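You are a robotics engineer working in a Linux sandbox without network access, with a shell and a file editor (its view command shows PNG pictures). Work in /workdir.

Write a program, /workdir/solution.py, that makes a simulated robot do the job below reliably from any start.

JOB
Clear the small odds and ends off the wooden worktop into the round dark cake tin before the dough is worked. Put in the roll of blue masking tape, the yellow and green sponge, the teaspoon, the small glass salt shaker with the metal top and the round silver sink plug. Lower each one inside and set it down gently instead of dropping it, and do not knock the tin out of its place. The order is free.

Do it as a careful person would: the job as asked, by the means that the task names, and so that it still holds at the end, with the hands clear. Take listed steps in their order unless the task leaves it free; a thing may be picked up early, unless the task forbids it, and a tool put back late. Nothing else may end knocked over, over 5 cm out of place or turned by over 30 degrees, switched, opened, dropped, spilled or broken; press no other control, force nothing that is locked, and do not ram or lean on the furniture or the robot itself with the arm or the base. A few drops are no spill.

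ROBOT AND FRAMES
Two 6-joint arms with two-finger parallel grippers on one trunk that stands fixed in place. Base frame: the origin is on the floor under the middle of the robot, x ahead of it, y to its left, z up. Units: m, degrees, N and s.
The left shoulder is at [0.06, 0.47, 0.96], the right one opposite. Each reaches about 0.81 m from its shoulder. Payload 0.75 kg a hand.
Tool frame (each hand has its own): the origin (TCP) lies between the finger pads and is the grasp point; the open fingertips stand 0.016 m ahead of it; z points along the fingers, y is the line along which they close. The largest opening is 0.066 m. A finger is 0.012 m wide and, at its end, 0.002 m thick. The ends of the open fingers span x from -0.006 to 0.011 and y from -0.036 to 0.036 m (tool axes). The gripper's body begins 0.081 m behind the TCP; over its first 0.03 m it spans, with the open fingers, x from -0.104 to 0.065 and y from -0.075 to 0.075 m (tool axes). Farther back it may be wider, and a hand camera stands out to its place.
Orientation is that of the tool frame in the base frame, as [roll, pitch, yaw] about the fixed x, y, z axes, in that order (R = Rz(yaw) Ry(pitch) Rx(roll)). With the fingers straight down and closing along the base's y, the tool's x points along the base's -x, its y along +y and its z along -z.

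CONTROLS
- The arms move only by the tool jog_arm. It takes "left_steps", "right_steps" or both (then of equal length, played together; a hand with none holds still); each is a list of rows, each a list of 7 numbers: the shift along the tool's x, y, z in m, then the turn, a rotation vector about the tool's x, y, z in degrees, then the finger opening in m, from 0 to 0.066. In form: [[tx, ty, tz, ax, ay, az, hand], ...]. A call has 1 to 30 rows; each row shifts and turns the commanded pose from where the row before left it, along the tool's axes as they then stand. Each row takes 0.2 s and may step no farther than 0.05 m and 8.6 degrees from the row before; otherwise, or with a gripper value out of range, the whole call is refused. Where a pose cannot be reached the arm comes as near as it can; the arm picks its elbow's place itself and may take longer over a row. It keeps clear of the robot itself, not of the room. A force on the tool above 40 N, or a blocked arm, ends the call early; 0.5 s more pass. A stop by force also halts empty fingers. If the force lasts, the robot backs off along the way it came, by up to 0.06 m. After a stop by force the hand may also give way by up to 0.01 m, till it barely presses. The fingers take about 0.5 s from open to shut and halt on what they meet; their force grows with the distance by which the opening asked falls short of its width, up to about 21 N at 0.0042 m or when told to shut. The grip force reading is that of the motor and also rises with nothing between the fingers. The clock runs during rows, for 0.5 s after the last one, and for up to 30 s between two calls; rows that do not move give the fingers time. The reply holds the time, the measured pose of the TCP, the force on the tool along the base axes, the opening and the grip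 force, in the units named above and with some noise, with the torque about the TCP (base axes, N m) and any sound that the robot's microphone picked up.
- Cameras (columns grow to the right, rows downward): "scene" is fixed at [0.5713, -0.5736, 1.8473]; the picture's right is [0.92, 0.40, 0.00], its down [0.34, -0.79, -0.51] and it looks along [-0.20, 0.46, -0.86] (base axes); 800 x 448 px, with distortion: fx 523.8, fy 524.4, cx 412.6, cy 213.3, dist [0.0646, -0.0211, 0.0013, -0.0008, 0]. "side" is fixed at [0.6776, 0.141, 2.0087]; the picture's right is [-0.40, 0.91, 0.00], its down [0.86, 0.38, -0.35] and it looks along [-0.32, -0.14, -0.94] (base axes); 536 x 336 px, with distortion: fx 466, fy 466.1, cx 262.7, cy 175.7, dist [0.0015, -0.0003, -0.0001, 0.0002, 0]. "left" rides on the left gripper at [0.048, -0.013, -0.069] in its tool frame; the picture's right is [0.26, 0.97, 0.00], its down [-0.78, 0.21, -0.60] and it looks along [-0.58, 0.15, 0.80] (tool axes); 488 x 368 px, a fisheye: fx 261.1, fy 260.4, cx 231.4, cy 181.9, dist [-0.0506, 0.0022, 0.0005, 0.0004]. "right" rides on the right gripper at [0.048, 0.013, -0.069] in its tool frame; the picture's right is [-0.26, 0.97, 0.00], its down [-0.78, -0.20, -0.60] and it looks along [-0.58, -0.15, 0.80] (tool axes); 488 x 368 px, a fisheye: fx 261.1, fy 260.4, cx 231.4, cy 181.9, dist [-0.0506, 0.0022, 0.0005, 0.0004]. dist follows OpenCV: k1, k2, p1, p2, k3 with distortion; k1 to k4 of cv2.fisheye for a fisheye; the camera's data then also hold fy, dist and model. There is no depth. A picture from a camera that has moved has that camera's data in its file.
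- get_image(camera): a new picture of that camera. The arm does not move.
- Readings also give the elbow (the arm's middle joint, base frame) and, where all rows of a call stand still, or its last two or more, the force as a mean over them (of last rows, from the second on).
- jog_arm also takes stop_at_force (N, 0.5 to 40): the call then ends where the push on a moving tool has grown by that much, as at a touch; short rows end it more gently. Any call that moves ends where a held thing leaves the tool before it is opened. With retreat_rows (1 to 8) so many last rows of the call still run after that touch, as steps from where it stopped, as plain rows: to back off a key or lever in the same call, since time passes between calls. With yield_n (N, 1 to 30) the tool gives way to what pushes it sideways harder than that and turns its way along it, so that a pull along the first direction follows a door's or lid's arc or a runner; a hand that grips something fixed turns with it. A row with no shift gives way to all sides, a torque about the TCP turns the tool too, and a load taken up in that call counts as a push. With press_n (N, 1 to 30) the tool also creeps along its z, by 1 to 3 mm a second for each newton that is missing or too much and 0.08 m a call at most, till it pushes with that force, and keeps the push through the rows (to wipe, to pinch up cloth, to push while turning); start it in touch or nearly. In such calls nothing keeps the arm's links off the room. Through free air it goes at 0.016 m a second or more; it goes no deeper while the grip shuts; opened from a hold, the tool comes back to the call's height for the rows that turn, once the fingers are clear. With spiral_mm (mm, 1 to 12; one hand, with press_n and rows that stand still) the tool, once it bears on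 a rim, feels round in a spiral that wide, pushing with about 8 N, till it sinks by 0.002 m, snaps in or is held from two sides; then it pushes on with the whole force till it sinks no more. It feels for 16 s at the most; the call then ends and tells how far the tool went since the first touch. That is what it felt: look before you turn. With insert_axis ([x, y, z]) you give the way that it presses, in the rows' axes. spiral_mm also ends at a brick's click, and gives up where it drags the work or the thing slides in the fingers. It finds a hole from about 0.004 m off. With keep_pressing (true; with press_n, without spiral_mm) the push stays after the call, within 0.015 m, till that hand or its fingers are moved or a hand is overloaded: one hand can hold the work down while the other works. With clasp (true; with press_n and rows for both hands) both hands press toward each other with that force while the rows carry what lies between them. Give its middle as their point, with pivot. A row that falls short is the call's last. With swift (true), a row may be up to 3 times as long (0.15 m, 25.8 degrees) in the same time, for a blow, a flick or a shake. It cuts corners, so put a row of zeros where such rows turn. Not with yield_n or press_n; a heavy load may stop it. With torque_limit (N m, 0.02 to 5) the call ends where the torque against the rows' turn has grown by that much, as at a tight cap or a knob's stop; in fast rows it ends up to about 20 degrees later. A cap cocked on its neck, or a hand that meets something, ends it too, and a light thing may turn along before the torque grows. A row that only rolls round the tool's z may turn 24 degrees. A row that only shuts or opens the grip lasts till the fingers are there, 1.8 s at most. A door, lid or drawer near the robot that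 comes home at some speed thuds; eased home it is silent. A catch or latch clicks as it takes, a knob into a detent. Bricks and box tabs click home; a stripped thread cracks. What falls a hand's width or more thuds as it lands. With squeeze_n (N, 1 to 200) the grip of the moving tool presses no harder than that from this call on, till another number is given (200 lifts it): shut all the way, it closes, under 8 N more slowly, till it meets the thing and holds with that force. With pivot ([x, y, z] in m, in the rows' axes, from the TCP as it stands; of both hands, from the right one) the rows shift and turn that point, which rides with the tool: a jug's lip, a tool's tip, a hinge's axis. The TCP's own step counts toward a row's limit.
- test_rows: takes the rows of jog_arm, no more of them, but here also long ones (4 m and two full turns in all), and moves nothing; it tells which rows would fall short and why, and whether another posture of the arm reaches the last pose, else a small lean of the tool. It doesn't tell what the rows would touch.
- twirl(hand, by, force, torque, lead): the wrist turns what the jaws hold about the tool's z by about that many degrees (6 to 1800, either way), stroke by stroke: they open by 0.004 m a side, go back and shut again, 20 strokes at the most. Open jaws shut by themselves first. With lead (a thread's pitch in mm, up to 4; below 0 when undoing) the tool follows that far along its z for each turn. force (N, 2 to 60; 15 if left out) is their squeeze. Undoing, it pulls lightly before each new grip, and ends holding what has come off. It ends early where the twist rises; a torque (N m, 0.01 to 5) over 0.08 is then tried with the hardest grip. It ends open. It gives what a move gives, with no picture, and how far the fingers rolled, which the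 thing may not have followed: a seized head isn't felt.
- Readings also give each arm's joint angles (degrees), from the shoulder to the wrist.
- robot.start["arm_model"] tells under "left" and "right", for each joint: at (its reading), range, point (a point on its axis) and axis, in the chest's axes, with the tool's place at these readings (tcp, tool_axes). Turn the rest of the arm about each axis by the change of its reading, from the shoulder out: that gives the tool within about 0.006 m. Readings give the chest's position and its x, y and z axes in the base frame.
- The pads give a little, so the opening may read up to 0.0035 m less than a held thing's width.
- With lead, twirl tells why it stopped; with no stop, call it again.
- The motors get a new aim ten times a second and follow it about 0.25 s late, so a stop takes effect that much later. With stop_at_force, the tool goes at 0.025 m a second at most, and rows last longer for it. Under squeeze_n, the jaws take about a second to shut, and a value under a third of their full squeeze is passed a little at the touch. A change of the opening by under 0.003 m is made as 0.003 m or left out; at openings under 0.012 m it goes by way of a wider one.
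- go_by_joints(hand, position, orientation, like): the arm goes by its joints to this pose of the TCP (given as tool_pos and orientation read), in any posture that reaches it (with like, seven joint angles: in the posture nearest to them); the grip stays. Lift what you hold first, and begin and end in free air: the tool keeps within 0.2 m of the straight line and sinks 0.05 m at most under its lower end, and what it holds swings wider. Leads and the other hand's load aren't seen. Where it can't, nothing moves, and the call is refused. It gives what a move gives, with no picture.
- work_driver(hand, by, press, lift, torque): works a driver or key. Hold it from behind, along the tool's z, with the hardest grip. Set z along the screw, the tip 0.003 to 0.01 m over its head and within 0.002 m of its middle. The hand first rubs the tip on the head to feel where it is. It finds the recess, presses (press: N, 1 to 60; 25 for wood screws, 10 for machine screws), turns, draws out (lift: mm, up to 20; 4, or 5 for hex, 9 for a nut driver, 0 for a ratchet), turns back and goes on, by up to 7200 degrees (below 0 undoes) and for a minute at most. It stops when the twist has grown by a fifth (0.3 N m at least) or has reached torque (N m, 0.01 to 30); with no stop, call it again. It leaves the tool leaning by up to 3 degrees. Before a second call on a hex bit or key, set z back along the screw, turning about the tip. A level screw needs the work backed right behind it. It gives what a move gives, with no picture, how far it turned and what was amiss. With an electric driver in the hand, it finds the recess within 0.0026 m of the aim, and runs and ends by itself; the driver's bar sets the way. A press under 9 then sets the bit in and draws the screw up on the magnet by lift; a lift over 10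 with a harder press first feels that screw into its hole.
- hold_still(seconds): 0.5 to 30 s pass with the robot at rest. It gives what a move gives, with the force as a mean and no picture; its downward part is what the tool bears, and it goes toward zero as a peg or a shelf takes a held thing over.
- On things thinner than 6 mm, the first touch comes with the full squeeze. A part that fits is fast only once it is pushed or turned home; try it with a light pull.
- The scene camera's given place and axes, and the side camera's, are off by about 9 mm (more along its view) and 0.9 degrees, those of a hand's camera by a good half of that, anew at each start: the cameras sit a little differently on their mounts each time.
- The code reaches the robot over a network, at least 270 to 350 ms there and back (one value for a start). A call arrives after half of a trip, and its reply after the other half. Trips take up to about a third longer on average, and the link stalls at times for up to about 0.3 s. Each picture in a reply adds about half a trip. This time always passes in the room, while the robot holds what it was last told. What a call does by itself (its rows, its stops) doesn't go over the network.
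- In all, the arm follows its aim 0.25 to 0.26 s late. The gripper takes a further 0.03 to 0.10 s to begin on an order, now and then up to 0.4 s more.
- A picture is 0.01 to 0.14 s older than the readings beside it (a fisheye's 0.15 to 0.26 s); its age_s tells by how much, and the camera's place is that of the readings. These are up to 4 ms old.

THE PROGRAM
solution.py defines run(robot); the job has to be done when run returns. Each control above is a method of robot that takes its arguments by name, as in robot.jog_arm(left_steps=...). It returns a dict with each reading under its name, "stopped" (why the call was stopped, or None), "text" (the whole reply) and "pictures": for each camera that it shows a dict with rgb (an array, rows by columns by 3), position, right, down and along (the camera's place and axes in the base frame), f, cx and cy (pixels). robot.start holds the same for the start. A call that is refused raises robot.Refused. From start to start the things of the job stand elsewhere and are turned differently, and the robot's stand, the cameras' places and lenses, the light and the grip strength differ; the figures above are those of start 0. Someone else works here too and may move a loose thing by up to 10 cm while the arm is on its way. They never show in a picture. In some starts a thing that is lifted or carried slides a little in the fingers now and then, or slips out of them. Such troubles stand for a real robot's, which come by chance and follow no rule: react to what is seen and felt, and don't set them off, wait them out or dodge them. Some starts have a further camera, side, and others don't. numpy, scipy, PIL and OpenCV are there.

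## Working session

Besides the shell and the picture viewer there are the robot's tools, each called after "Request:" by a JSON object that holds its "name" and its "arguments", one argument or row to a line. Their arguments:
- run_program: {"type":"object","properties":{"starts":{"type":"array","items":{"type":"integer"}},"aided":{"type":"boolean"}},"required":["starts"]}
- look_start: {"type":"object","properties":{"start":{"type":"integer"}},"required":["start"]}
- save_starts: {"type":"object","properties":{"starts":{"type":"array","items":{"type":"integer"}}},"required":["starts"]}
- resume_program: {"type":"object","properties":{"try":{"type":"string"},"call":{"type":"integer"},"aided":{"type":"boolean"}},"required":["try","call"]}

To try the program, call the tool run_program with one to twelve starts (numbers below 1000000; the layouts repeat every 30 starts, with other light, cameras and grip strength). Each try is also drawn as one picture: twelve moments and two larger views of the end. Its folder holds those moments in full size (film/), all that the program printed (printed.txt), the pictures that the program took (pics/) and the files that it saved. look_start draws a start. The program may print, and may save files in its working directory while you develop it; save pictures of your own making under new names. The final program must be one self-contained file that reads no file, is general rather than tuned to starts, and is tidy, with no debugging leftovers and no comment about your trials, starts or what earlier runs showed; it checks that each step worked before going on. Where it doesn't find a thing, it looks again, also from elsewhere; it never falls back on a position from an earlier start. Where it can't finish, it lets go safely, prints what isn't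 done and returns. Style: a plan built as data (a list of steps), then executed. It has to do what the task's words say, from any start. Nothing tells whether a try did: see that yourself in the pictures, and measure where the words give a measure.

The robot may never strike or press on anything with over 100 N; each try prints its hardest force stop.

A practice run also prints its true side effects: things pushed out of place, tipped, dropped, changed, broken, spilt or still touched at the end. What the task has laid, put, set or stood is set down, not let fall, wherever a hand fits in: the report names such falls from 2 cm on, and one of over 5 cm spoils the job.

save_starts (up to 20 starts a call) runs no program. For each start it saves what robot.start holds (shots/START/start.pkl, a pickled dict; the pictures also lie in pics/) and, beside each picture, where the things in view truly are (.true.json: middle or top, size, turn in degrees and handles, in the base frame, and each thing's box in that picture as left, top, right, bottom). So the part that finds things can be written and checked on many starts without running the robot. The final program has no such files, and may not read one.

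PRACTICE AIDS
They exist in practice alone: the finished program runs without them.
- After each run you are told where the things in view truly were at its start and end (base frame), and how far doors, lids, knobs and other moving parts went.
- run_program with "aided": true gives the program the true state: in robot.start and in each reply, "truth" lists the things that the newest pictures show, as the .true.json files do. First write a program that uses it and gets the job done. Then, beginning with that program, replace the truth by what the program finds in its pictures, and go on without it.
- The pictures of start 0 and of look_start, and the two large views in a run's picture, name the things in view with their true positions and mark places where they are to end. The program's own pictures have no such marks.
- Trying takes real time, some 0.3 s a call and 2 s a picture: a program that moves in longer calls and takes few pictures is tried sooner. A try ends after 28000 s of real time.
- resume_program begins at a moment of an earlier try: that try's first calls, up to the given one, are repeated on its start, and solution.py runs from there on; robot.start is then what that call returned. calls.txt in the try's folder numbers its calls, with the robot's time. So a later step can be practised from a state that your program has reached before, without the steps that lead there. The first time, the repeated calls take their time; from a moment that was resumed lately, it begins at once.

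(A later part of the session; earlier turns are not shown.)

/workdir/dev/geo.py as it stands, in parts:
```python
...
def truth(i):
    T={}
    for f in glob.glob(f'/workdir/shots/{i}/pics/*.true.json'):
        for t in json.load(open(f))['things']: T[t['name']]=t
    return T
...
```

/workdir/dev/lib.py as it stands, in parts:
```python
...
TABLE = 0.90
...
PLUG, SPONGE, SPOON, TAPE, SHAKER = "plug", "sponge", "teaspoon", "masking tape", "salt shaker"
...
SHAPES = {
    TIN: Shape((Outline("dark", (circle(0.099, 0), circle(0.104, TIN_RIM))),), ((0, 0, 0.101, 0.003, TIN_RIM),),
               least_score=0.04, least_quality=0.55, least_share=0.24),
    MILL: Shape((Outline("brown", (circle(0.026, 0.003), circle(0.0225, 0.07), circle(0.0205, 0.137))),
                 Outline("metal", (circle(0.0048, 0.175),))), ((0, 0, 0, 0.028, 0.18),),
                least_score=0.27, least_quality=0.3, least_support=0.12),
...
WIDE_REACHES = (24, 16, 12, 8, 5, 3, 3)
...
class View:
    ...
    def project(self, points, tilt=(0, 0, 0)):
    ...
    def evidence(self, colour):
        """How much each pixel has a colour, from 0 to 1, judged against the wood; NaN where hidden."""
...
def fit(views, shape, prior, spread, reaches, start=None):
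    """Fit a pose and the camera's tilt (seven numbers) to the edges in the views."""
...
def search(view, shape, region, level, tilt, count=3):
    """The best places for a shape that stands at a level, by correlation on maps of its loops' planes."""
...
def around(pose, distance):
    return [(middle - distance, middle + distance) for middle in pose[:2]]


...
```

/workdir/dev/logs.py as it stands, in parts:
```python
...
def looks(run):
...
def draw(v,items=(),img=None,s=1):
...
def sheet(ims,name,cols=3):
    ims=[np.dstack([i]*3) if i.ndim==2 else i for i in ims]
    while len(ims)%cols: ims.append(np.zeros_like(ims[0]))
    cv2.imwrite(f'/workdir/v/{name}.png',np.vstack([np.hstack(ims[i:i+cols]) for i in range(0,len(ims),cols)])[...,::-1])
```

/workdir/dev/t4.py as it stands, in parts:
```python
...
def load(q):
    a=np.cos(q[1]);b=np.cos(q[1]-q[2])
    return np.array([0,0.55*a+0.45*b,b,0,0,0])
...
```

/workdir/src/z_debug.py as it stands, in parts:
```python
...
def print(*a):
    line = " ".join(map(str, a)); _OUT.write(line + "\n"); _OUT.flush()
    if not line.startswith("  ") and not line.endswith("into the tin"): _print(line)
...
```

```bash
cd /workdir; cat src/f_job.py src/z_debug.py
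```

```text
# ---------------------------------------------------------------- the job

LOOKOUT_ROWS = ((0.29, (0.14, 0.26, 0.38, 0.5)), (0.36, (0.17, 0.31, 0.44, 0.56)), (0.23, (0.08, 0.22, 0.37, 0.53)))
LOOKOUT_Z = 1.16
PARKED = (0.29, 0.5)
GOOD_SHARE = 0.22
MOST_ROUNDS = 14


class Job:
    """Looks at the worktop, plans, and carries out the steps."""

    def __init__(self, robot):
        self.robot = robot
        self.hands = {side: Hand(robot, side) for side in SHOULDERS}
        self.scene = Scene()
        self.poses, self.packed = self.scene.poses, self.scene.packed
        self.sweeps = 0
        self.carried = None
        self.lost = {}

    # -- looking

    def go_to_lookout(self, hand, x, outward):
        position = np.array([x, np.copysign(outward, SHOULDERS[hand.side][1]), LOOKOUT_Z])
        if np.linalg.norm(hand.position - position) > 0.02:
            hand.travel(position, attitude(), self.scene.solids(), 0.02)

    def sweep(self):
        """Views of the worktop from all cameras, each time from another row of places."""
        x, row = LOOKOUT_ROWS[self.sweeps % len(LOOKOUT_ROWS)]
        self.sweeps += 1
        views = []
        for hand in sorted(self.hands.values(), key=lambda hand: abs(hand.position[1])):
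            for outward in row:
                self.go_to_lookout(hand, x, outward)
                views.append(hand.look())
        return views + [View(self.robot.get_image(camera=camera)["pictures"][camera])
                        for camera in self.robot.start["pictures"] if camera not in self.hands]

    def survey(self):
        """Note what lies on the worktop, and look from further places as long as something is missing."""
        views = []
        for _ in LOOKOUT_ROWS:
            views += self.sweep()
            best_views = self.interpret(views)
            for name in set(ORDER) - set(best_views) - self.packed:
                self.poses.pop(name, None)
            if len(self.poses) == len(SHAPES):
                break
        if TIN not in self.poses:
            raise Setback("the tin is not to be seen")
        if [hand for hand in self.hands.values() if not hand.aligned and self.align(hand, best_views)]:
            self.interpret(views)
        for name, pose in self.lost.items():
            if name not in self.poses and apart(pose, self.poses[TIN]) < TIN_INSIDE + 0.02:
                print(f"The {name} slipped over the tin and is not on the worktop, so it is taken to lie inside.")
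                self.poses[name] = pose
                self.packed.add(name)
        self.lost.clear()

    def interpret(self, views):
        """Note each thing outside the tin where most sightings agree. Returns the view that shows each one best."""
        views, best_views = list(views), {}
        for name in (TIN, MILL, TAPE, SPONGE, PLUG, SPOON, SHAKER):
            found = {index: sighting for index, view in enumerate(views) if (sighting := self.spot(view, name))}
            weights = {index: found[index].share ** 2 * (1 if views[index].side else 0.3) for index in found}
            groups = [[i for i in found if apart(found[i].pose, found[index].pose) < 0.045] for index in found]
            group = max(groups, key=lambda group: sum(map(weights.get, group)), default=[])
            if sum(map(weights.get, group)) < SHAPES[name].least_support:
                continue
            best = max(group, key=weights.get)
            middle = np.average([found[i].pose[:2] for i in group], axis=0, weights=[weights[i] ** 2 for i in group])
            self.scene.note(name, np.r_[middle, TABLE, found[best].pose[3]])
            self.packed.discard(name)
            best_views[name] = views[best]
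            for index, view in enumerate(views):
                if index in group:
                    views[index] = view.without(placed(SHAPES[name].skin, found[index].pose), found[index].tilt)
                elif name == TIN and (not view.side or apart(view.origin, middle) < 0.4):
                    views[index] = view.without(placed(SHAPES[TIN].skin, self.poses[TIN]), self.tilt_of(view))
        return best_views

    def tilt_of(self, view):
        return self.hands[view.side].tilt if view.side else np.zeros(3)

    def spot(self, view, name):
        """A sighting of a thing anywhere on the worktop, but not in the tin."""
        region = (WORKSPACE[0], around(view.origin, 0.25)[1]) if view.side else WORKSPACE
        sighting = find(view, name, region, self.tilt_of(view), 0.01 if view.side else 0.0)
        if sighting and name != TIN and TIN in self.poses and apart(sighting.pose, self.poses[TIN]) < TIN_INSIDE:
            return None
        return sighting

    def align(self, hand, best_views):
        """Learn how a hand is tilted, from a far and a near view of one thing. False if none will do."""
        for name in (SHAKER, PLUG, TAPE, SPONGE):
            if name in best_views and best_views[name].side == hand.side:
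                position = np.r_[self.poses[name][:2] - [0.02, 0], TABLE + 0.135]
                if joint_room(joints_for(hand.side, position, attitude())) > 0:
                    hand.travel(*self.hover(hand, position, attitude(), 0), self.scene.solids(), 0.025)
                    views = [best_views[name], hand.look()]
                    hand.aligned = self.sight(hand, name, views[1]) and self.refine(hand, name, views)
                    self.go_to_lookout(hand, *PARKED)
                    if hand.aligned:
                        break
        return hand.aligned

    def sight(self, hand, name, view, least_share=0.0):
        """Find a thing anew near where it was. False unless the view shows that much of its outline."""
        known = self.poses[name]
        for other in {PLUG, SPOON} & set(self.poses) - self.packed if name == SHAKER else ():
            view = view.without(placed(SHAPES[other].skin, self.poses[other]), hand.tilt)
        sighting = find(view, name, around(known, 0.13), hand.tilt, 0.02, guess=known)
        if sighting is None or sighting.share < least_share:
            return False
        if SHAPES[name].period:
            sighting.pose[3] -= SHAPES[name].period * np.round((sighting.pose[3] - known[3]) / SHAPES[name].period)
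        self.scene.note(name, sighting.pose)
        hand.tilt = sighting.tilt
        return True

    def refine(self, hand, name, views):
        """Fit a thing and the hand's tilt to all the views of it; False if they do not agree."""
        shape = SHAPES[name]
        prior = np.r_[self.poses[name][:2], TABLE, self.poses[name][3], hand.tilt]
        spread = np.array([0.015, 0.015, 0.004, 0.15 * bool(shape.period), 0.04, 0.04, 0.01])
        sighting = fit(views, shape, prior, spread, WIDE_REACHES, np.r_[self.poses[name], hand.tilt])
        if sighting.quality < shape.least_quality:
            return False
        self.scene.note(name, sighting.pose)
        hand.tilt = sighting.tilt
        return True

    def check_neighbours(self, view, hand, name):
        """Correct the places of the tall things that show well in a view of a thing."""
        view = view.without(placed(SHAPES[name].skin, self.poses[name]), hand.tilt)
        for other in {TIN, MILL, SHAKER} & set(self.poses) - self.packed - {name}:
            if apart(self.poses[other], self.poses[name]) < 0.3:
                sighting = find(view, other, around(self.poses[other], 0.11), hand.tilt, 0.0)
                if sighting and sighting.share > (0.25 if apart(sighting.pose, self.poses[other]) < 0.03 else 0.55):
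                    self.scene.note(other, sighting.pose)

    # -- picking up

    def grasp_of(self, step):
        """The thing's pose as it is now known, turned as the step takes it, and the hand's pose for that."""
        pose = self.poses[step.name].copy()
        period = SHAPES[step.name].period
        pose[3] = pose[3] + period * np.round((step.source[3] - pose[3]) / period) if period else step.source[3]
        return pose, *grasp_pose(step.name, pose, step.hold, step.lean)

    def room_to_pick(self, step):
        poses, solids = self.grasp_of(step)[0][None], self.scene.solids(step.name)
        return grasp_room(step.side, step.name, poses, step.hold, step.lean, solids, True)[0][0]

    def hover(self, hand, position, rotation, height):
        """The pose on the way in at a height over a grasp, raised until it keeps well clear."""
        position = position + height * way_in(rotation)
        while hand.room(position, rotation, self.scene.solids()) < 0.03:
            position = position + 0.01 * UP
        return position, rotation

    def close_in(self, step):
        """Bring the open hand just over the thing, looking as it goes. False if the step no longer suits."""
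        name, hand = step.name, self.hands[step.side]
        near = SHAPES[name].height - step.hold[2] + GRIPS[name].depth + 0.012
        least_room = np.clip(self.room_to_pick(step) - 0.003, 0.002, 0.009)
        hand.travel(*self.hover(hand, *self.grasp_of(step)[1:], near + 0.06), self.scene.solids(), 0.025)
        views = [hand.look()]
        if not self.sight(hand, name, views[0]):
            raise Setback(f"the {name} is not where it was")
        for _ in range(5):
            self.check_neighbours(views[0], hand, name)
            if self.room_to_pick(step) < least_room or apart(self.poses[name], step.source) > 0.06:
                return False
            _, position, rotation = self.grasp_of(step)
            height, line, solids = hand.position[2] - position[2], way_in(rotation), self.scene.solids()
            goal = position + max(near, height - 0.07) * line
            if len(views) > 1 and np.linalg.norm(goal - hand.position) < 0.006:
                return True
            if apart(goal, hand.position) > 0.02 + (height - near) * np.hypot(*line[:2]):
                hand.travel(goal, rotation, solids, min(0.015, hand.room(goal, rotation, solids)))
            else:
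                hand.move(goal, rotation)
            views.append(hand.look())
            if not self.refine(hand, name, views):
                return False
        return False

    def pick_up(self, step):
        """Close the fingers on the thing, check their opening, and lift it."""
        name, hand = step.name, self.hands[step.side]
        grip = GRIPS[name]
        pose, position, rotation = self.grasp_of(step)
        if grip.opening < WIDE_OPEN:
            hand.set_opening(grip.opening)
        hand.move(position, rotation, speed=0.006, tolerance=0.012)
        for _ in range(2):
            # Going back up would turn the shoulder's friction round, which is less exact than staying low.
            goal = np.r_[position[:2], min(position[2], hand.position[2])]
            if np.linalg.norm(hand.position - goal) > 0.003:
                hand.move(goal, rotation, tolerance=0.008)
                hand.set_opening(grip.opening)
        hand.set_opening(min(grip.widths[1], grip.opening), 0.007)
        hand.set_opening(0, squeeze_n=grip.squeeze)
        if not grip.widths[0] < hand.width < grip.widths[1]:
            raise Setback(f"the fingers shut to {hand.width * 1000:.1f} mm, not on the {name}")
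        skin = placed(SHAPES[name].skin, pose) - position
        hanging = skin - grip.sag * np.linalg.norm(skin[:, :2], axis=1, keepdims=True) * UP
        hand.load, hand.least_width = np.vstack([skin, hanging]) @ rotation, grip.widths[0]
        self.carried = step, pose
        hand.move(hand.position + 0.03 * UP, speed=0.01)

    # -- setting down

    def set_down(self, hand, name, position, rotation, soft, above=0.015, below=0.0):
        """Lower the load until it rests, let go, and rise clear. Soft things give way before they are felt.

        If it finds no rest within so much above and below the expected height, it is lifted again: False.
        """
        start = hand.position
        touched = hand.lower(position, rotation, (0.004 if soft else 0.014) + below)
        if hand.position[2] - position[2] > above or not (touched or soft):
            hand.move(start, speed=0.006, tolerance=0.05)
            return False
        hand.load = self.carried = None
        hand.set_opening(GRIPS[name].release, 0.004)
        hand.move(np.r_[hand.position[:2], start[2] + 0.01], speed=0.01, tolerance=0.05)
        hand.set_opening(WIDE_OPEN)
        return True

    def put_on_worktop(self, step, goal):
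        name, hand = step.name, self.hands[step.side]
        position, rotation = grasp_pose(name, goal, step.hold, step.lean)
        hand.travel(position + 0.04 * UP, rotation, self.scene.solids(name), 0.02)
        if not self.set_down(hand, name, position, rotation, name == SPONGE):
            raise Setback(f"the {name} did not come to rest on the worktop")
        self.scene.note(name, goal)

    def aim_into_tin(self, step):
        """The pose for the held thing in the tin as it now stands, and the hand's pose for that."""
        goals = look_alikes(step.name, step.goal + np.r_[(self.poses[TIN] - step.tin)[:3], 0])
        solids = tall(self.scene.solids(step.name))
        rooms = grasp_room(step.side, step.name, goals, step.hold, step.lean, solids, False)[0]
        best = np.argmin(risk(rooms) + 0.05 * (1 - np.cos(goals[:, 3] - step.goal[3])))
        if rooms[best] < 0.001:
            raise Setback(f"no room to lower the {step.name} into the tin")
        return goals[best], *grasp_pose(step.name, goals[best], step.hold, step.lean)

    def sight_tin(self, hand, name):
        """Find the tin from over it, or else from places beside that where more of its rim is in sight."""
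        views, (over, rotation) = [hand.look()], hand.pose
        if self.sight(hand, TIN, views[0], GOOD_SHARE):
            return
        shifts = np.vstack([circle(0.05, 0, 12), circle(0.085, 0, 12)])
        rim = placed(SHAPES[TIN].outlines[0].loops[1], self.poses[TIN])
        in_sight = np.isfinite(views[0].sample("dark", views[0].project(rim - shifts[:, None], hand.tilt))).mean(1)
        beyond = np.minimum(joint_room(joints_for(hand.side, over + shifts, rotation)), 0)
        for shift in shifts[np.argsort(np.linalg.norm(shifts, axis=1) - in_sight - 10 * beyond)[:3]]:
            hand.travel(over + shift, rotation, self.scene.solids(name), 0.02)
            views.append(hand.look())
            if self.sight(hand, TIN, views[-1], GOOD_SHARE):
                return
        if not any(self.sight(hand, TIN, view) for view in views):
            raise Setback("the tin is not where it was")

    def put_in_tin(self, step):
        """Bring the held thing over its place, correcting by the tin's rim, and set it down."""
        name, hand = step.name, self.hands[step.side]
        top = max(self.poses[inside][2] + SHAPES[inside].height for inside in (TIN, *self.packed))
        for looks, height in enumerate((0.03, 0.012, 0.012, 0.012, 0.012)):
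            goal, position, rotation = self.aim_into_tin(step)
            over = position + (top + height - goal[2]) * UP
            if looks > 1 and np.linalg.norm(over - hand.position) < 0.01:
                break
            if looks and apart(over, hand.position) < 0.03:
                hand.move(over, rotation)
            else:
                hand.travel(over, rotation, self.scene.solids(name), 0.02)
            if looks:
                self.sight(hand, TIN, hand.look(), GOOD_SHARE)
            else:
                self.sight_tin(hand, name)
        support = SUPPORTS[name]
        above = 0.03 if self.scene.blocked[name] and name != SHAKER else 0.015
        below = 0.0 if support in {TIN, *self.packed} else SHAPES[support].height
        if not self.set_down(hand, name, position, rotation, SPONGE in (name, support), above, below):
            self.scene.blocked[name].append((goal - self.poses[TIN])[:2])
            raise Setback(f"the {name} did not come to rest at its place in the tin")
        self.poses[name] = goal
        self.packed.add(name)
        if name == SPONGE:
            self.measure(hand, name)

    def measure(self, hand, name):
        """Note where a thing just put in has come to lie."""
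        pose = self.poses[name]
        if sighting := find(hand.look(), name, around(pose, 0.03), hand.tilt, 0.0, pose[2], pose):
            self.scene.note(name, sighting.pose)

    def let_go(self):
        """Put back what is carried, or at least lower it until it rests, and bring the hands up open."""
        if self.carried:
            step, pose = self.carried
            hand = self.hands[step.side]
            if hand.load is not None:
                with reported():
                    self.put_on_worktop(step, pose)
            if hand.load is not None:
                with reported():
                    hand.lower(np.r_[hand.position[:2], TABLE + step.hold[2]], hand.pose[1], 0.01)
            elif self.carried:
                self.lost[step.name] = np.r_[hand.position[:2], TABLE + TIN_FLOOR, pose[3]]
            self.carried = None
        for hand in self.hands.values():
            with reported():
                hand.withdraw()

    # -- the steps

    def execute(self, step):
        print(f"{step.name}: {step.side} hand, {'to a handier place' if step.tin is None else 'into the tin'}")
        self.scene.tries[step.name] += 1
        self.go_to_lookout(self.hands["left" if step.side == "right" else "right"], *PARKED)
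        if self.close_in(step):
            self.pick_up(step)
            if step.tin is None:
                self.put_on_worktop(step, step.goal)
            else:
                self.put_in_tin(step)

    def run(self):
        """Look, plan and act, until a look shows nothing more to do. After each step the rest is planned anew."""
        for _ in range(MOST_ROUNDS):
            with reported():
                self.survey()
                self.scene.outline_worktop()
                plan = make_plan(self.scene)
                if not plan:
                    break
                while plan:
                    self.execute(plan[0])
                    plan = make_plan(self.scene)
            self.let_go()
        for hand in self.hands.values():
            with reported():
                self.go_to_lookout(hand, *PARKED)
        left = [name for name in ORDER if name not in self.packed]
        print("Not done: " + ", ".join(left) if left else "All five things are in the tin.")


def run(robot):
    Job(robot).run()


import pickle as _pk, time as _tm, traceback as _tb
_LOG = []
_OUT = open("full.txt", "w"); _print = print
def print(*a):
    line = " ".join(map(str, a)); _OUT.write(line + "\n"); _OUT.flush()
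    if not line.startswith("  ") and not line.endswith("into the tin"): _print(line)
class _Spy:
    def __init__(s, r): s.r = r; s.start = r.start; s.Refused = r.Refused; s.truth = {}; s.t = 0; s.see(r.start)
    def see(s, rep):
        for t in rep.get("truth") or []: s.truth[t["name"]] = t
        s.t = rep.get("time", s.t)
    def jog_arm(s, **k):
        rep = s.r.jog_arm(**k); s.see(rep); h = "left" if "left_steps" in k else "right"
        o = {a: b for a, b in k.items() if not a.endswith("steps")}
        _LOG.append(("jog", k, {a: b for a, b in rep.items() if a != "pictures"}))
        extra = [l for l in rep["text"].split("\n") if any(w in l for w in ("sound", "heard", "short", "reach"))]
        if _VERBOSE or rep["stopped"] or extra:
            _OUT.write(f"      [{s.t:.0f}s {h[0]} {len(k[h + '_steps'])}r {o or ''} {rep[h + '_tool_pos']} w{rep[h + '_gripper_width'] * 1e3:.1f} g{rep[h + '_gripper_force']} F{rep[h + '_ft_force']} {rep['stopped'] or ''} {extra or ''}]\n")
        if rep["stopped"] or extra: _print("   !!", f"{s.t:.0f}s", (rep["stopped"] or "")[:90], str(extra)[:90])
        return rep
    def get_image(s, **k):
        rep = s.r.get_image(**k); s.see(rep)
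        if k["camera"] not in SHOULDERS: _LOG.append(("fixed", rep["pictures"][k["camera"]], dict(s.truth)))
        return rep
    def __getattr__(s, n): return getattr(s.r, n)
_VERBOSE = True
def _err(job, name):
    t = job.robot.truth.get(name)
    if t is None or name not in job.poses: return "-"
    p = job.poses[name].copy()
    if name == SPOON: p[:2] -= 0.012 * np.array([np.cos(p[3]), np.sin(p[3])])
    return f"{name[-6:]} {((p[:2] - t['centre'][:2]) * 1e3).round().astype(int)} z{(p[2] - TABLE) * 1e3:.1f}"
def _wrap(cls, n, after):
    f = getattr(cls, n)
    def g(self, *a, **k):
        r = f(self, *a, **k); after(self, r, *a); return r
    setattr(cls, n, g)
_wrap(Job, "interpret", lambda j, r, v: print("   survey", " | ".join(_err(j, n) for n in SHAPES), {n[-4:]: p.round(3).tolist() for n, p in j.poses.items()} if not j.robot.truth else ""))
_wrap(Job, "measure", lambda j, r, h, n: print("   measure", _err(j, n), f"q{_Q[0]:.2f}", "true", (j.robot.truth.get(n) or {}).get("centre")))
_wrap(Hand, "lower", lambda h, r, p, *a: print(f"  lowered {(h.position[2] - p[2]) * 1e3:+.1f} {r} xy {((h.position - p)[:2] * 1e3).round()}"))
def _after(j, r, s):
    h = j.hands[s.side]; h.look(); print("   placed", " | ".join(_err(j, n) + f" t{(j.robot.truth.get(n) or {}).get('tilt')}" for n in (TIN, *[n for n in ORDER if n in j.packed])))
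_wrap(Job, "put_in_tin", _after)
_wrap(Job, "sight", lambda j, r, h, n, *a: print("   sight", r, _err(j, n), np.degrees(h.tilt).round(1), f"q{_Q[0]:.2f}"))
_wrap(Job, "refine", lambda j, r, h, n, v: print("   refine", r, _err(j, n), np.degrees(h.tilt).round(1), f"q{_Q[0]:.2f}"))
_wrap(Job, "check_neighbours", lambda j, r, v, h, n: print("   nb", " | ".join(_err(j, o) for o in (TIN, MILL, SHAKER) if o in j.poses and apart(j.poses[o], j.poses[n]) < 0.25)))
_exec = Job.execute
def _execute(j, s):
    print(f"   step lean {np.degrees(s.lean):.0f} hold {np.round(s.hold, 3).tolist()} room {j.room_to_pick(s) * 1e3:.0f} from {s.source.round(3).tolist()} to {s.goal.round(3).tolist()}"); _exec(j, s)
Job.execute = _execute
def _keep(h, v): _LOG.append(("look", h.side, v.picture, v.origin, v.axes, v.pivot, h.rotation, h.width, h.load, h.tilt, dict(h.robot.truth), {n: p.copy() for n, p in _JOB[0].poses.items()}, set(_JOB[0].packed)))
_wrap(Hand, "look", _keep)
def _held(h, v):
    c = _JOB[0].carried
    if h.load is not None and c and c[0].name in h.robot.truth:
        t = h.robot.truth[c[0].name]; p, r = h.pose; p0, r0 = grasp_pose(c[0].name, c[1], c[0].hold, c[0].lean)
        mid = placed(np.array([[-0.012 * (c[0].name == SPOON), 0, SHAPES[c[0].name].height / 2]]), c[1])[0]
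        print("   held off", ((t["centre"] - p - r @ r0.T @ (mid - p0)) * 1e3).round(), "tilt", t.get("tilt"), "w", round(h.width * 1e3, 1))
_wrap(Hand, "look", _held)
_Q, _JOB, _fit, _find = [0], [None], fit, find
def fit(*a, **k):
    r = _fit(*a, **k); _Q[0] = r.quality; return r
def find(*a, **k):
    r = _find(*a, **k); _Q[0] = (r.share if a[1] == TIN else r.quality) if r else 0; return r
def run(robot):
    t0 = _tm.process_time(); _JOB[0] = Job(_Spy(robot))
    try: _JOB[0].run()
    except Exception: print(_tb.format_exc())
    finally:
        print("cpu", round(_tm.process_time() - t0), "robot", _JOB[0].robot.t); _pk.dump(_LOG, open("log.pkl", "wb"))
```

```bash
cd /workdir; cat dev/logs.py dev/ed.py src/build.sh; grep -v '^      \[' runs/015_start23/full.txt | cut -c1-220 | head -150
```

```text
import sys,pickle,glob,time
sys.path.insert(0,'/workdir/dev')
from lib import *
import lib
def looks(run):
    out=[]
    for e in pickle.load(open(f'/workdir/runs/{run}/log.pkl','rb')):
        if e[0]=='look':
            _,side,pic,origin,axes,pivot,rot,width,load,tilt,truth,poses,packed=e[:13]
            v=View(pic,origin,axes,pivot,side)
            for body in [*np.split(finger_points(width),2),*([] if load is None else [load])]: v=v.without(pivot+body@rot.T)
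            v.side,v.rot,v.width,v.load,v.tilt,v.truth,v.poses,v.packed=side,rot,width,load,tilt,truth,poses,packed
            out.append(v)
    return out
def tpose(v,name):
    t=v.truth[name];c=np.array(t['centre'])
    if name==SPONGE:
        k=np.array(t['corners']);d=k[1]-k[0];d2=k[2]-k[1];d=d if np.hypot(*d[:2])>np.hypot(*d2[:2]) else d2;yaw=np.arctan2(d[1],d[0])
    else: yaw=np.radians(t['yaw'])
    p=np.r_[c[:2],TABLE,yaw]
    if name==SPOON: p[:2]+=.012*np.array([np.cos(yaw),np.sin(yaw)])
    return p
def draw(v,items=(),img=None,s=1):
    im=(v.picture['rgb'] if img is None else img).copy()
    im=cv2.resize(im,None,fx=s,fy=s,interpolation=cv2.INTER_CUBIC)
    c,_=cv2.findContours(cv2.resize(v.hidden,None,fx=s,fy=s,interpolation=cv2.INTER_NEAREST),cv2.RETR_LIST,cv2.CHAIN_APPROX_NONE);cv2.drawContours(im,c,-1,(255,0,255),1)
    for outlines,state,col in items:
        for o in outlines:
            p,_=trace(v,o,state)
            for x,y in (pixels_of(v,p,state)+.5)*s-.5: cv2.circle(im,(int(round(x)),int(round(y))),1,col,-1)
    return im
def sheet(ims,name,cols=3):
    ims=[np.dstack([i]*3) if i.ndim==2 else i for i in ims]
    while len(ims)%cols: ims.append(np.zeros_like(ims[0]))
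    cv2.imwrite(f'/workdir/v/{name}.png',np.vstack([np.hstack(ims[i:i+cols]) for i in range(0,len(ims),cols)])[...,::-1])
def sub(f,*pairs):
    f='/workdir/src/'+f
    s=open(f).read()
    for a,b in pairs:
        assert s.count(a)==1,(f,a,s.count(a))
        s=s.replace(a,b)
    open(f,'w').write(s)
def cut(f,a,b,new):
    f='/workdir/src/'+f
    s=open(f).read();i=s.index(a);j=s.index(b,i) if b else len(s)
    open(f,'w').write(s[:i]+new+s[j:])
#!/bin/bash
cd /workdir/src
cat a_shapes.py b_arm.py c_vision.py d_hand.py e_plan.py f_job.py > ../dev/lib.py
if [ "$1" = final ]; then cp ../dev/lib.py ../solution.py; else cat ../dev/lib.py ${1:-z_debug.py} $2 > ../solution.py; fi
python -m py_compile ../solution.py; rm -rf ../__pycache__
   survey ke tin [3 4] z0.0 | t mill [ 2 -9] z0.0 | g tape [-2  2] z0.0 | sponge [ 9 -6] z0.0 | plug [ 9 -2] z0.0 | shaker [9 1] z0.0 | aspoon [-2  3] z0.0 
   sight True g tape [ 0 -1] z-0.8 [ 0. -0. -0.] q1.00
   refine True g tape [ 0 -1] z-0.8 [-0.2 -0.1 -0. ] q0.88
   sight True plug [5 0] z-1.0 [ 0.1  0.2 -0. ] q1.00
   refine True plug [1 4] z-2.6 [1.5 2.2 0.1] q1.00
   survey ke tin [1 6] z0.0 | t mill [-10  -5] z0.0 | g tape [-1  1] z0.0 | sponge [0 0] z0.0 | plug [0 5] z0.0 | shaker [ 4 -3] z0.0 | aspoon [-1  2] z0.0 
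   step lean 25 hold [0.0, 0.0, 0.021, 0.0, 0.0] room 46 from [0.359, -0.194, 0.9, 0.262] to [0.484, -0.054, 0.904, 0.262]
plug: right hand, into the tin
   sight True plug [-1  8] z-0.3 [1.5 2.2 0.1] q1.00
   nb ke tin [0 9] z2.0
   refine True plug [-1  6] z-0.8 [ 0.5  2.4 -0. ] q0.85
   nb ke tin [-1  7] z-0.6
   held off [-0. -6.  2.] tilt 0 w 19.0
   sight True ke tin [-1  5] z-0.0 [ 0.5  2.3 -0. ] q0.25
   held off [-0. -6.  2.] tilt 1 w 19.0
   sight False ke tin [-1  5] z-0.0 [ 0.5  2.3 -0. ] q0.21
  lowered -2.3 True xy [1. 0.]
   placed ke tin [-1  5] z-0.0 t0 | plug [-1  4] z4.0 t0
   step lean -15 hold [0.033, 0.019, 0.02, 0.785, 0.0] room 84 from [0.441, -0.402, 0.9, 1.478] to [0.422, -0.005, 0.904, 3.927]
sponge: right hand, into the tin
   sight True sponge [-1  2] z2.2 [0.7 2.4 0. ] q1.02
   nb t mill [-10  -5] z0.0
   refine True sponge [1 3] z2.0 [ 1.6  1.3 -0. ] q1.00
   nb t mill [-10  -5] z0.0
   held off [ 2. -6. -0.] tilt None w 31.7
   sight True ke tin [0 6] z-3.0 [ 1.6  1.3 -0. ] q0.33
   held off [ 2. -6. -1.] tilt None w 31.7
   sight True ke tin [0 5] z-3.2 [1.7 1.3 0. ] q0.30
  lowered -2.8 True xy [ 0. -0.]
   measure sponge [0 4] z4.7 q1.01 true [0.425, -0.007, 0.92]
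   placed ke tin [0 5] z-3.2 t0 | plug [0 4] z0.8 t0 | sponge [0 4] z4.7 tNone
   step lean -30 hold [-0.012, 0.0, 0.01, 0.0, 0.0] room 44 from [0.46, 0.174, 0.9, 1.006] to [0.433, -0.005, 0.932, 2.618]
teaspoon: left hand, into the tin
   sight True aspoon [1 1] z1.6 [-0.2 -0.2  0. ] q0.91
   nb ke tin [0 5] z-3.2 | shaker [ 4 -3] z0.0
   refine False aspoon [-16 -46] z1.6 [-0.2 -0.2  0. ] q0.03
   step lean -30 hold [-0.012, 0.0, 0.01, 0.0, 0.0] room 43 from [0.462, 0.173, 0.902, 0.998] to [0.433, -0.005, 0.932, 2.618]
teaspoon: left hand, into the tin
   sight True aspoon [-1  1] z0.8 [-0.1 -0.4  0. ] q0.88
   nb shaker [ 4 -3] z0.0
   refine True aspoon [2 1] z2.2 [-0.1 -2.  -0. ] q0.73
   nb shaker [ 4 -3] z0.0
   held off [ 1. -2.  0.] tilt 3 w 4.8
   sight True ke tin [4 0] z-3.1 [ 0.1 -1.7 -0. ] q0.42
   held off [ 2. -2.  1.] tilt 3 w 4.8
   sight True ke tin [2 0] z-3.0 [-0.  -1.3 -0. ] q0.40
  lowered +1.3 True xy [0. 0.]
   placed ke tin [2 0] z-3.0 t0 | plug [ 2 -1] z1.0 t0 | sponge [ 2 -1] z4.9 tNone | aspoon [-3  4] z32.0 t10
   step lean 50 hold [0.0, 0.0, 0.069, 0.0, 0.0] room 51 from [0.352, 0.118, 0.9, 4.974] to [0.425, -0.1, 0.901, 5.236]
salt shaker: left hand, into the tin
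   sight False shaker [ 4 -3] z0.0 [-0.  -1.3 -0. ] q0.00
Setback: the salt shaker is not where it was
   survey ke tin [3 6] z0.0 | t mill [-1 -4] z0.0 | g tape [ 5 -3] z0.0 | sponge [2 5] z7.9 | plug [3 5] z4.0 | shaker [ 5 -2] z0.0 | aspoon [-3 10] z35.0 
   step lean 50 hold [0.0, 0.0, 0.069, 0.0, 0.0] room 51 from [0.353, 0.119, 0.9, 4.974] to [0.426, -0.094, 0.904, 4.974]
salt shaker: left hand, into the tin
   sight False shaker [ 5 -2] z0.0 [-0.  -1.3 -0. ] q0.00
Setback: the salt shaker is not where it was
   survey ke tin [1 8] z0.0 | t mill [-8 -7] z0.0 | g tape [6 5] z0.0 | sponge [1 7] z7.9 | plug [1 7] z4.0 | shaker [5 3] z0.0 | aspoon [-5 12] z35.0 
   step lean 50 hold [0.0, 0.0, 0.069, 0.0, 0.0] room 53 from [0.353, 0.124, 0.9, 4.974] to [0.424, -0.092, 0.904, 4.974]
salt shaker: left hand, into the tin
   sight False shaker [5 3] z0.0 [-0.  -1.3 -0. ] q0.00
Setback: the salt shaker is not where it was
   survey ke tin [2 7] z0.0 | t mill [-5 -5] z0.0 | g tape [5 2] z0.0 | sponge [2 6] z7.9 | plug [2 6] z4.0 | shaker [ 8 -2] z0.0 | aspoon [-3 11] z35.0 
   step lean 50 hold [0.0, 0.0, 0.069, 0.0, 0.0] room 52 from [0.356, 0.119, 0.9, 4.974] to [0.425, -0.093, 0.904, 4.974]
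salt shaker: left hand, into the tin
   sight False shaker [ 8 -2] z0.0 [-0.  -1.3 -0. ] q0.00
Setback: the salt shaker is not where it was
   survey ke tin [2 6] z0.0 | t mill [-2 -3] z0.0 | g tape [ 5 -2] z0.0 | sponge [2 5] z7.9 | plug [2 5] z4.0 | shaker [ 5 -2] z0.0 | aspoon [-3 10] z35.0 
   step lean 50 hold [0.0, 0.0, 0.069, 0.0, 0.0] room 51 from [0.353, 0.119, 0.9, 4.974] to [0.425, -0.094, 0.904, 4.974]
salt shaker: left hand, into the tin
   sight False shaker [ 5 -2] z0.0 [-0.  -1.3 -0. ] q0.00
Setback: the salt shaker is not where it was
   survey ke tin [1 8] z0.0 | t mill [-10  -8] z0.0 | g tape [6 5] z0.0 | sponge [1 7] z7.9 | plug [1 7] z4.0 | shaker [5 3] z0.0 | aspoon [-5 12] z35.0 
   step lean 50 hold [0.0, 0.0, 0.069, 0.0, 0.0] room 53 from [0.353, 0.124, 0.9, 4.974] to [0.424, -0.092, 0.904, 4.974]
salt shaker: left hand, into the tin
   sight False shaker [5 3] z0.0 [-0.  -1.3 -0. ] q0.00
Setback: the salt shaker is not where it was
   survey ke tin [3 7] z0.0 | t mill [-5 -5] z0.0 | g tape [5 1] z0.0 | sponge [3 5] z7.9 | plug [3 6] z4.0 | shaker [ 8 -2] z0.0 | aspoon [-3 11] z35.0 
   step lean 50 hold [0.0, 0.0, 0.069, 0.0, 0.0] room 51 from [0.356, 0.119, 0.9, 4.974] to [0.426, -0.093, 0.904, 4.974]
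salt shaker: left hand, into the tin
   sight False shaker [ 8 -2] z0.0 [-0.  -1.3 -0. ] q0.00
Setback: the salt shaker is not where it was
   survey ke tin [3 6] z0.0 | t mill [-2 -3] z0.0 | g tape [ 5 -2] z0.0 | sponge [2 5] z7.9 | plug [3 5] z4.0 | shaker [ 4 -2] z0.0 | aspoon [-3 10] z35.0 
   step lean 50 hold [0.0, 0.0, 0.069, 0.0, 0.0] room 51 from [0.352, 0.119, 0.9, 4.974] to [0.426, -0.094, 0.904, 4.974]
salt shaker: left hand, into the tin
   sight False shaker [ 4 -2] z0.0 [-0.  -1.3 -0. ] q0.00
Setback: the salt shaker is not where it was
   survey ke tin [1 8] z0.0 | t mill [-9 -8] z0.0 | g tape [6 4] z0.0 | sponge [1 7] z7.9 | plug [1 7] z4.0 | shaker [5 3] z0.0 | aspoon [-5 12] z35.0 
   step lean 50 hold [0.0, 0.0, 0.069, 0.0, 0.0] room 53 from [0.353, 0.124, 0.9, 4.974] to [0.424, -0.092, 0.904, 4.974]
salt shaker: left hand, into the tin
   sight False shaker [5 3] z0.0 [-0.  -1.3 -0. ] q0.00
Setback: the salt shaker is not where it was
   survey ke tin [3 7] z0.0 | t mill [-6 -5] z0.0 | g tape [4 2] z0.0 | sponge [3 6] z7.9 | plug [3 6] z4.0 | shaker [ 8 -2] z0.0 | aspoon [-3 11] z35.0 
   step lean 50 hold [0.0, 0.0, 0.069, 0.0, 0.0] room 52 from [0.356, 0.119, 0.9, 4.974] to [0.426, -0.093, 0.904, 4.974]
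salt shaker: left hand, into the tin
   sight False shaker [ 8 -2] z0.0 [-0.  -1.3 -0. ] q0.00
Setback: the salt shaker is not where it was
   survey ke tin [2 7] z0.0 | t mill [-1 -4] z0.0 | g tape [ 5 -2] z0.0 | sponge [2 6] z7.9 | plug [2 6] z4.0 | shaker [ 4 -1] z0.0 | aspoon [-3 11] z35.0 
   step lean -30 hold [0.0, 0.047, 0.016, 0.0, 0.0] room 49 from [0.411, 0.37, 0.9, 3.142] to [0.435, -0.003, 0.941, 2.356]
masking tape: left hand, into the tin
   sight True g tape [ 0 -1] z-2.0 [ 0.2 -1.3 -0. ] q1.00
   nb 
   refine True g tape [-2  1] z-1.1 [ 1.2 -0.4 -0. ] q0.98
   nb 
   held off [-1. -1.  3.] tilt 1 w 18.5
   sight True ke tin [0 5] z-2.4 [ 1.1 -0.7 -0. ] q0.23
   held off [-1. -1.  2.] tilt 1 w 18.5
   sight False ke tin [0 5] z-2.4 [ 1.1 -0.7 -0. ] q0.22
  lowered -1.5 True xy [ 0. -0.]
   placed ke tin [0 5] z-2.4 t0 | plug [0 4] z1.6 t0 | sponge [0 4] z5.5 tNone | aspoon [-2  9] z32.6 t9 | g tape [1 7] z38.6 t12
   survey ke tin [1 8] z0.0 | t mill [-8 -7] z0.0 | g tape [ 2 10] z41.0 | sponge [1 7] z7.9 | plug [1 7] z4.0 | shaker [2 6] z0.0 | aspoon [-2 12] z35.0 
Not done: salt shaker
cpu 215 robot 875.5
```

```bash
cd /workdir; cat > dev/s1.py <<'EOF'
from logs import *
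L=looks('015_start23')
ims=[]
for i,v in enumerate(L):
    if v.side=='left' and abs(v.rot[2,2])<0.7:
        print(i,v.pivot.round(3),v.rot[:,2].round(2))
        st=np.r_[v.poses[SHAKER],v.tilt]
        ims.append(draw(v,[(SHAPES[SHAKER].outlines,st,(255,0,0))],s=2))
        e=np.nan_to_num(v.evidence('metal'))*255
        ims.append(cv2.resize(e.astype(np.uint8),None,fx=2,fy=2))
        print(search(v,SHAPES[SHAKER],around(v.poses[SHAKER],.13),TABLE,v.tilt))
        s=fit([v],SHAPES[SHAKER],st,np.array([.01,.01,.004,0,.02,.02,.01]),WIDE_REACHES);print(s)
        break
sheet(ims,'s1',2)
EOF
cd dev; python s1.py
```

```text
28 [0.322 0.238 1.076] [ 0.18 -0.74 -0.65]
[(0.3763295114040375, array([0.33637905, 0.16390886, 0.9       , 0.        ])), (0.19008517265319824, array([0.35037905, 0.11590886, 0.9       , 0.        ])), (0.06330707669258118, array([0.39437905, 0.10190886, 0.9       , 0.        ]))]
Sighting(pose=array([3.50931241e-01, 1.17420569e-01, 9.01391975e-01, 1.23971064e-13]), tilt=array([ 0.00568336, -0.02318802, -0.00058639]), quality=0.3386042344809314, share=0.3386042344809314)
```

View /workdir/v/s1.png

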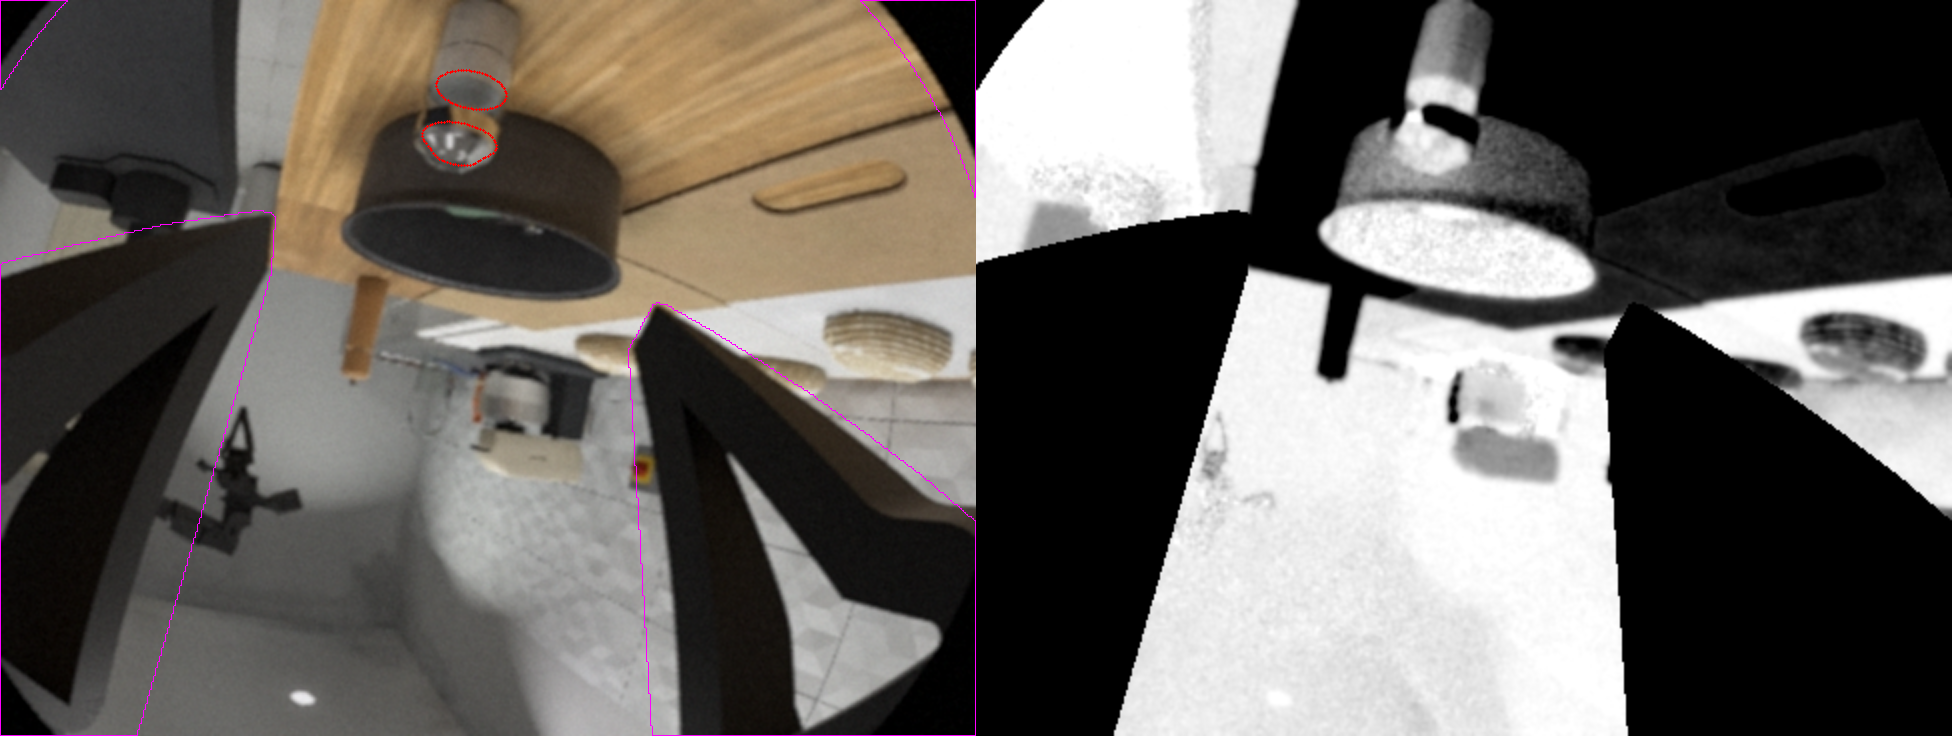

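```bash
cd /workdir; cat > dev/s2.py <<'EOF'
import re,glob,sys
rows=[]
for f in sorted(glob.glob('/workdir/runs/01[0-5]_*/full.txt')):
    L=[l.rstrip() for l in open(f) if not l.startswith('      [')]
    for i,l in enumerate(L):
        if l.startswith('salt shaker:'):
            m=re.search(r'lean (-?\d+)',L[i-1])
            if not m: continue
            out=[]
            for k in L[i+1:]:
                if k.startswith('   step') or 'held' in k or 'survey' in k: break
                mm=re.search(r'(sight|refine) (\w+) shaker (\[.*?\]) z(\S+) .* q(\S+)',k)
                if mm: out.append(f"{mm[1][0]}{mm[2][0]} {mm[3]} z{mm[4]} q{mm[5]}")
            rows.append((int(m[1]),f.split('/')[-2],' | '.join(out)))
seen=set()
for r in sorted(rows):
    if (r[1],r[2][:2])==('015_start23','sF') and r[1] in seen: continue
    seen.add(r[1]); print(*r)
EOF
python dev/s2.py
```

```text
-35 013_start10 sT [-2  3] z1.0 q0.99 | rT [-1  2] z2.8 q0.78
-35 013_start28 sT [ 1 -1] z-3.8 q1.00 | rT [-2  0] z-2.1 q0.95
-35 013_start5 sT [-5 -4] z-2.8 q1.00 | rT [-2 -1] z-2.0 q0.99 | rT [-2 -1] z-2.0 q0.98
-35 013_start7 sT [-5 -2] z1.9 q0.77 | rT [ 0 -1] z3.9 q0.70 | rT [ 1 -1] z3.8 q0.60
-35 013_start9 sT [ 0 -5] z-3.4 q1.00 | rT [-2 -2] z-1.4 q0.95
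-35 014_start29 sT [ 6 -5] z1.3 q0.98 | rT [ 2 -1] z3.5 q0.95
-35 014_start5 sT [-3  1] z-4.0 q0.99 | rT [-2 -2] z-2.5 q0.99
-35 015_start38 sT [-1  6] z-3.5 q0.84 | rT [-6  7] z-2.5 q0.83
-30 013_start3 sT [ 3 -4] z-1.8 q0.95 | rT [-1 -3] z0.2 q0.80 | rT [-1 -3] z0.2 q0.80
-30 014_start10 sT [-4  1] z-0.7 q0.86 | rT [-4  3] z1.4 q0.80
-30 014_start11 sT [-1  1] z-5.1 q0.87 | rT [0 1] z-4.5 q0.82
-30 014_start3 sT [ 4 -3] z-1.8 q0.92 | rT [-1 -3] z-0.3 q0.79 | rT [ 0 -3] z-0.3 q0.82
-30 015_start11 sT [0 0] z-3.1 q0.95 | rT [-1  1] z-4.5 q0.81
-25 014_start12 sT [1 5] z1.0 q0.96 | rT [-2  2] z2.3 q0.95
-20 013_start13 sT [-2 -2] z-4.8 q0.96 | rT [-2 -2] z-2.6 q0.92
-20 013_start2 sT [-1  7] z-1.3 q0.95 | rT [1 7] z0.8 q0.88
-20 014_start0 sT [-1  3] z-1.1 q0.93 | rT [-1  2] z1.4 q0.90
-20 014_start22 sT [-4  3] z-1.6 q0.91 | rT [-3  2] z-0.0 q0.90
-20 014_start26 sT [-4  0] z-2.0 q0.98 | rT [-4  2] z-0.1 q0.93
-20 015_start0 sT [-1  4] z-1.2 q0.92 | rT [-1  2] z0.8 q0.92
-15 013_start2 sT [1 9] z-2.0 q0.93 | rT [0 6] z0.9 q0.87
-15 013_start26 sT [-20   7] z-0.2 q0.38 | rF [-20   7] z-0.2 q0.31
-10 013_start10 sT [8 3] z-2.3 q0.83 | rT [3 3] z-1.2 q0.43
-10 013_start26 sT [-2 -1] z-3.5 q0.84 | rT [-5 -3] z-1.1 q0.78
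-10 013_start3 sT [-1  4] z-1.4 q0.56 | rT [0 3] z-1.1 q0.45
-10 014_start10 sT [1 3] z-1.0 q0.95 | rT [5 3] z-0.2 q0.58
-10 014_start12 sT [ 2 -3] z-1.3 q0.99 | rT [-1 -3] z-0.3 q0.85
-10 014_start26 sT [-2 -4] z-2.5 q0.80 | rT [-5 -3] z-0.2 q0.76
-10 014_start3 sT [1 3] z-3.5 q0.69 | rT [-1  2] z-1.5 q0.38
-10 014_start3 sT [2 2] z-2.4 q0.73 | rF [2 2] z-2.4 q0.36
20 013_start26 sF [-20   7] z-0.2 q0.00
35 014_start20 sT [ 0 -6] z-0.3 q0.52 | rT [ 1 -7] z0.9 q0.36
35 015_start36 sT [ 3 -1] z0.3 q0.72 | rT [ 1 -3] z2.3 q0.50
35 015_start50 sT [ 3 -5] z-1.3 q0.53 | rT [ 2 -4] z-1.7 q0.39
40 013_start14 sT [ 2 -6] z-0.5 q0.59 | rT [ 3 -5] z1.2 q0.52
40 013_start14 sT [3 0] z0.7 q0.72 | rT [ 2 -4] z2.7 q0.54
40 015_start44 sT [ 5 -1] z-0.7 q0.69 | rT [ 4 -3] z2.2 q0.49
45 010_start1 sT [-12  -3] z-0.7 q0.67 | rF [-12  -3] z-0.7 q0.23
45 010_start1 sT [-14  -2] z-0.7 q0.61 | rF [-14  -2] z-0.7 q0.21
45 010_start1 sT [-16  -1] z-0.8 q0.58 | rF [-16  -1] z-0.8 q0.25
45 010_start1 sT [-16  -1] z-0.8 q0.62 | rF [-16  -1] z-0.8 q0.22
45 010_start1 sT [-16  -1] z-1.4 q0.64 | rF [-16  -1] z-1.4 q0.23
45 010_start1 sT [-17  -2] z-0.5 q0.59 | rF [-17  -2] z-0.5 q0.24
45 010_start1 sT [-18  -1] z-0.9 q0.58 | rF [-18  -1] z-0.9 q0.21
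45 010_start2 sT [ 7 -2] z1.3 q0.57 | rF [ 7 -2] z1.3 q0.39
45 013_start4 sT [ 3 -3] z1.7 q0.79 | rT [ 1 -1] z4.3 q0.60
45 014_start27 sT [-1  1] z0.7 q0.61 | rT [-2  3] z0.9 q0.42
45 014_start27 sT [-3 -3] z-0.6 q0.60 | rT [-1  1] z1.0 q0.49
45 015_start17 sT [ 9 -3] z5.3 q0.76 | rT [5 2] z6.8 q0.73 | rT [5 2] z7.3 q0.68
45 015_start25 sT [-5 -7] z1.4 q0.60 | rT [-9 -2] z7.0 q0.43 | rT [-8 -3] z7.2 q0.40
45 015_start25 sT [-8 -1] z0.5 q0.61 | rT [-10   0] z6.7 q0.44 | rF [-10   0] z6.7 q0.27
45 015_start25 sT [-9 10] z-1.8 q0.59 | rT [-12   4] z3.3 q0.48 | rF [-12   4] z3.3 q0.07
45 015_start57 sT [-1 -1] z-0.1 q0.64 | rT [-1  2] z0.5 q0.57
50 010_start2 sT [-13  29] z-0.2 q0.73 | rF [-13  29] z-0.2 q0.26
50 010_start2 sT [-16  31] z-0.9 q0.74 | rF [-16  31] z-0.9 q0.19
50 010_start2 sT [-18  32] z-1.1 q0.72 | rF [-18  32] z-1.1 q0.19
50 010_start2 sT [-21  32] z0.0 q0.72 | rF [-21  32] z0.0 q0.20
50 010_start2 sT [-22  34] z-0.0 q0.71 | rF [-22  34] z-0.0 q0.17
50 010_start2 sT [-22  36] z-0.1 q0.66 | rF [-22  36] z-0.1 q0.08
50 013_start26 sT [8 6] z1.5 q0.76
50 014_start21 sT [-7 -2] z-1.3 q0.61 | rT [-2 -1] z1.6 q0.43
50 014_start26 sT [8 4] z1.0 q0.62
50 014_start5 sT [-4  3] z-0.7 q0.44 | rF [-4  3] z-0.7 q0.22
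50 014_start5 sT [-7  7] z0.2 q0.55 | rF [-7  7] z0.2 q0.29
50 014_start5 sT [-8  7] z1.5 q0.54 | rF [-8  7] z1.5 q0.32
50 015_start23 sF [ 4 -2] z0.0 q0.00
50 015_start24 sT [-5  2] z-1.1 q0.60 | rT [-7  1] z-0.1 q0.40
50 015_start24 sT [-8 -7] z-0.1 q0.60 | rT [-3  0] z-1.2 q0.49 | rT [-3 -1] z-1.3 q0.42
50 015_start31 sT [6 5] z1.8 q0.42 | rT [5 3] z4.6 q0.42
```

```bash
cd /workdir; cat > dev/s3.py <<'EOF'
from logs import *
import os
out=[]
for d in sorted(glob.glob('/workdir/runs/01[345]_*')):
    run=os.path.basename(d)
    if not os.path.exists(d+'/log.pkl'): continue
    try: L=looks(run)
    except Exception as e: print(run,e); continue
    prev=None;n=0
    for i,v in enumerate(L):
        if v.load is None and SHAKER in v.truth and SHAKER in v.poses and SHAKER not in v.packed and v.width>.06:
            c=np.array(v.truth[SHAKER]['centre'])
            if abs(c[2]-.944)>.003: continue
            d3=c+[0,0,.025]-v.pivot
            if np.linalg.norm(d3)<.19 and np.linalg.norm(np.cross(d3,v.rot[:,2]))<.07 and v.pivot[2]<1.12:
                n+=1
                if run=='015_start23' and n>3: continue
                v.maps={}; v.run=run; v.i=i
                out.append(v)
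pickle.dump(out,open('/workdir/dev/shaker_views.pkl','wb'))
print(len(out))
EOF
cd dev; python s3.py; cat > s4.py <<'EOF'
from logs import *
V=pickle.load(open('shaker_views.pkl','rb'))
V.sort(key=lambda v:v.rot[2,0])
ims=[]
for v in V[::max(1,len(V)//20)][:20]:
    st=np.r_[v.poses[SHAKER],v.tilt]
    c=v.project(v.poses[SHAKER][None,:3]+[0,0,.05],v.tilt)[0]
    x=int(np.clip(c[0]-80,0,488-160));y=int(np.clip(c[1]-80,0,368-160))
    a=v.picture['rgb'][y:y+160,x:x+160].copy()
    e=(np.nan_to_num(v.evidence('metal'))*255).astype(np.uint8)[y:y+160,x:x+160]
    im=np.hstack([a,np.dstack([e]*3)]);im=cv2.resize(im,None,fx=1.4,fy=1.4)
    cv2.putText(im,f"{np.degrees(np.arcsin(v.rot[2,0])):.0f} {v.run}",(3,14),0,.45,(255,0,0),1)
    ims.append(im)
sheet(ims,'s4',4)
EOF
python s4.py
```

```text
143
```

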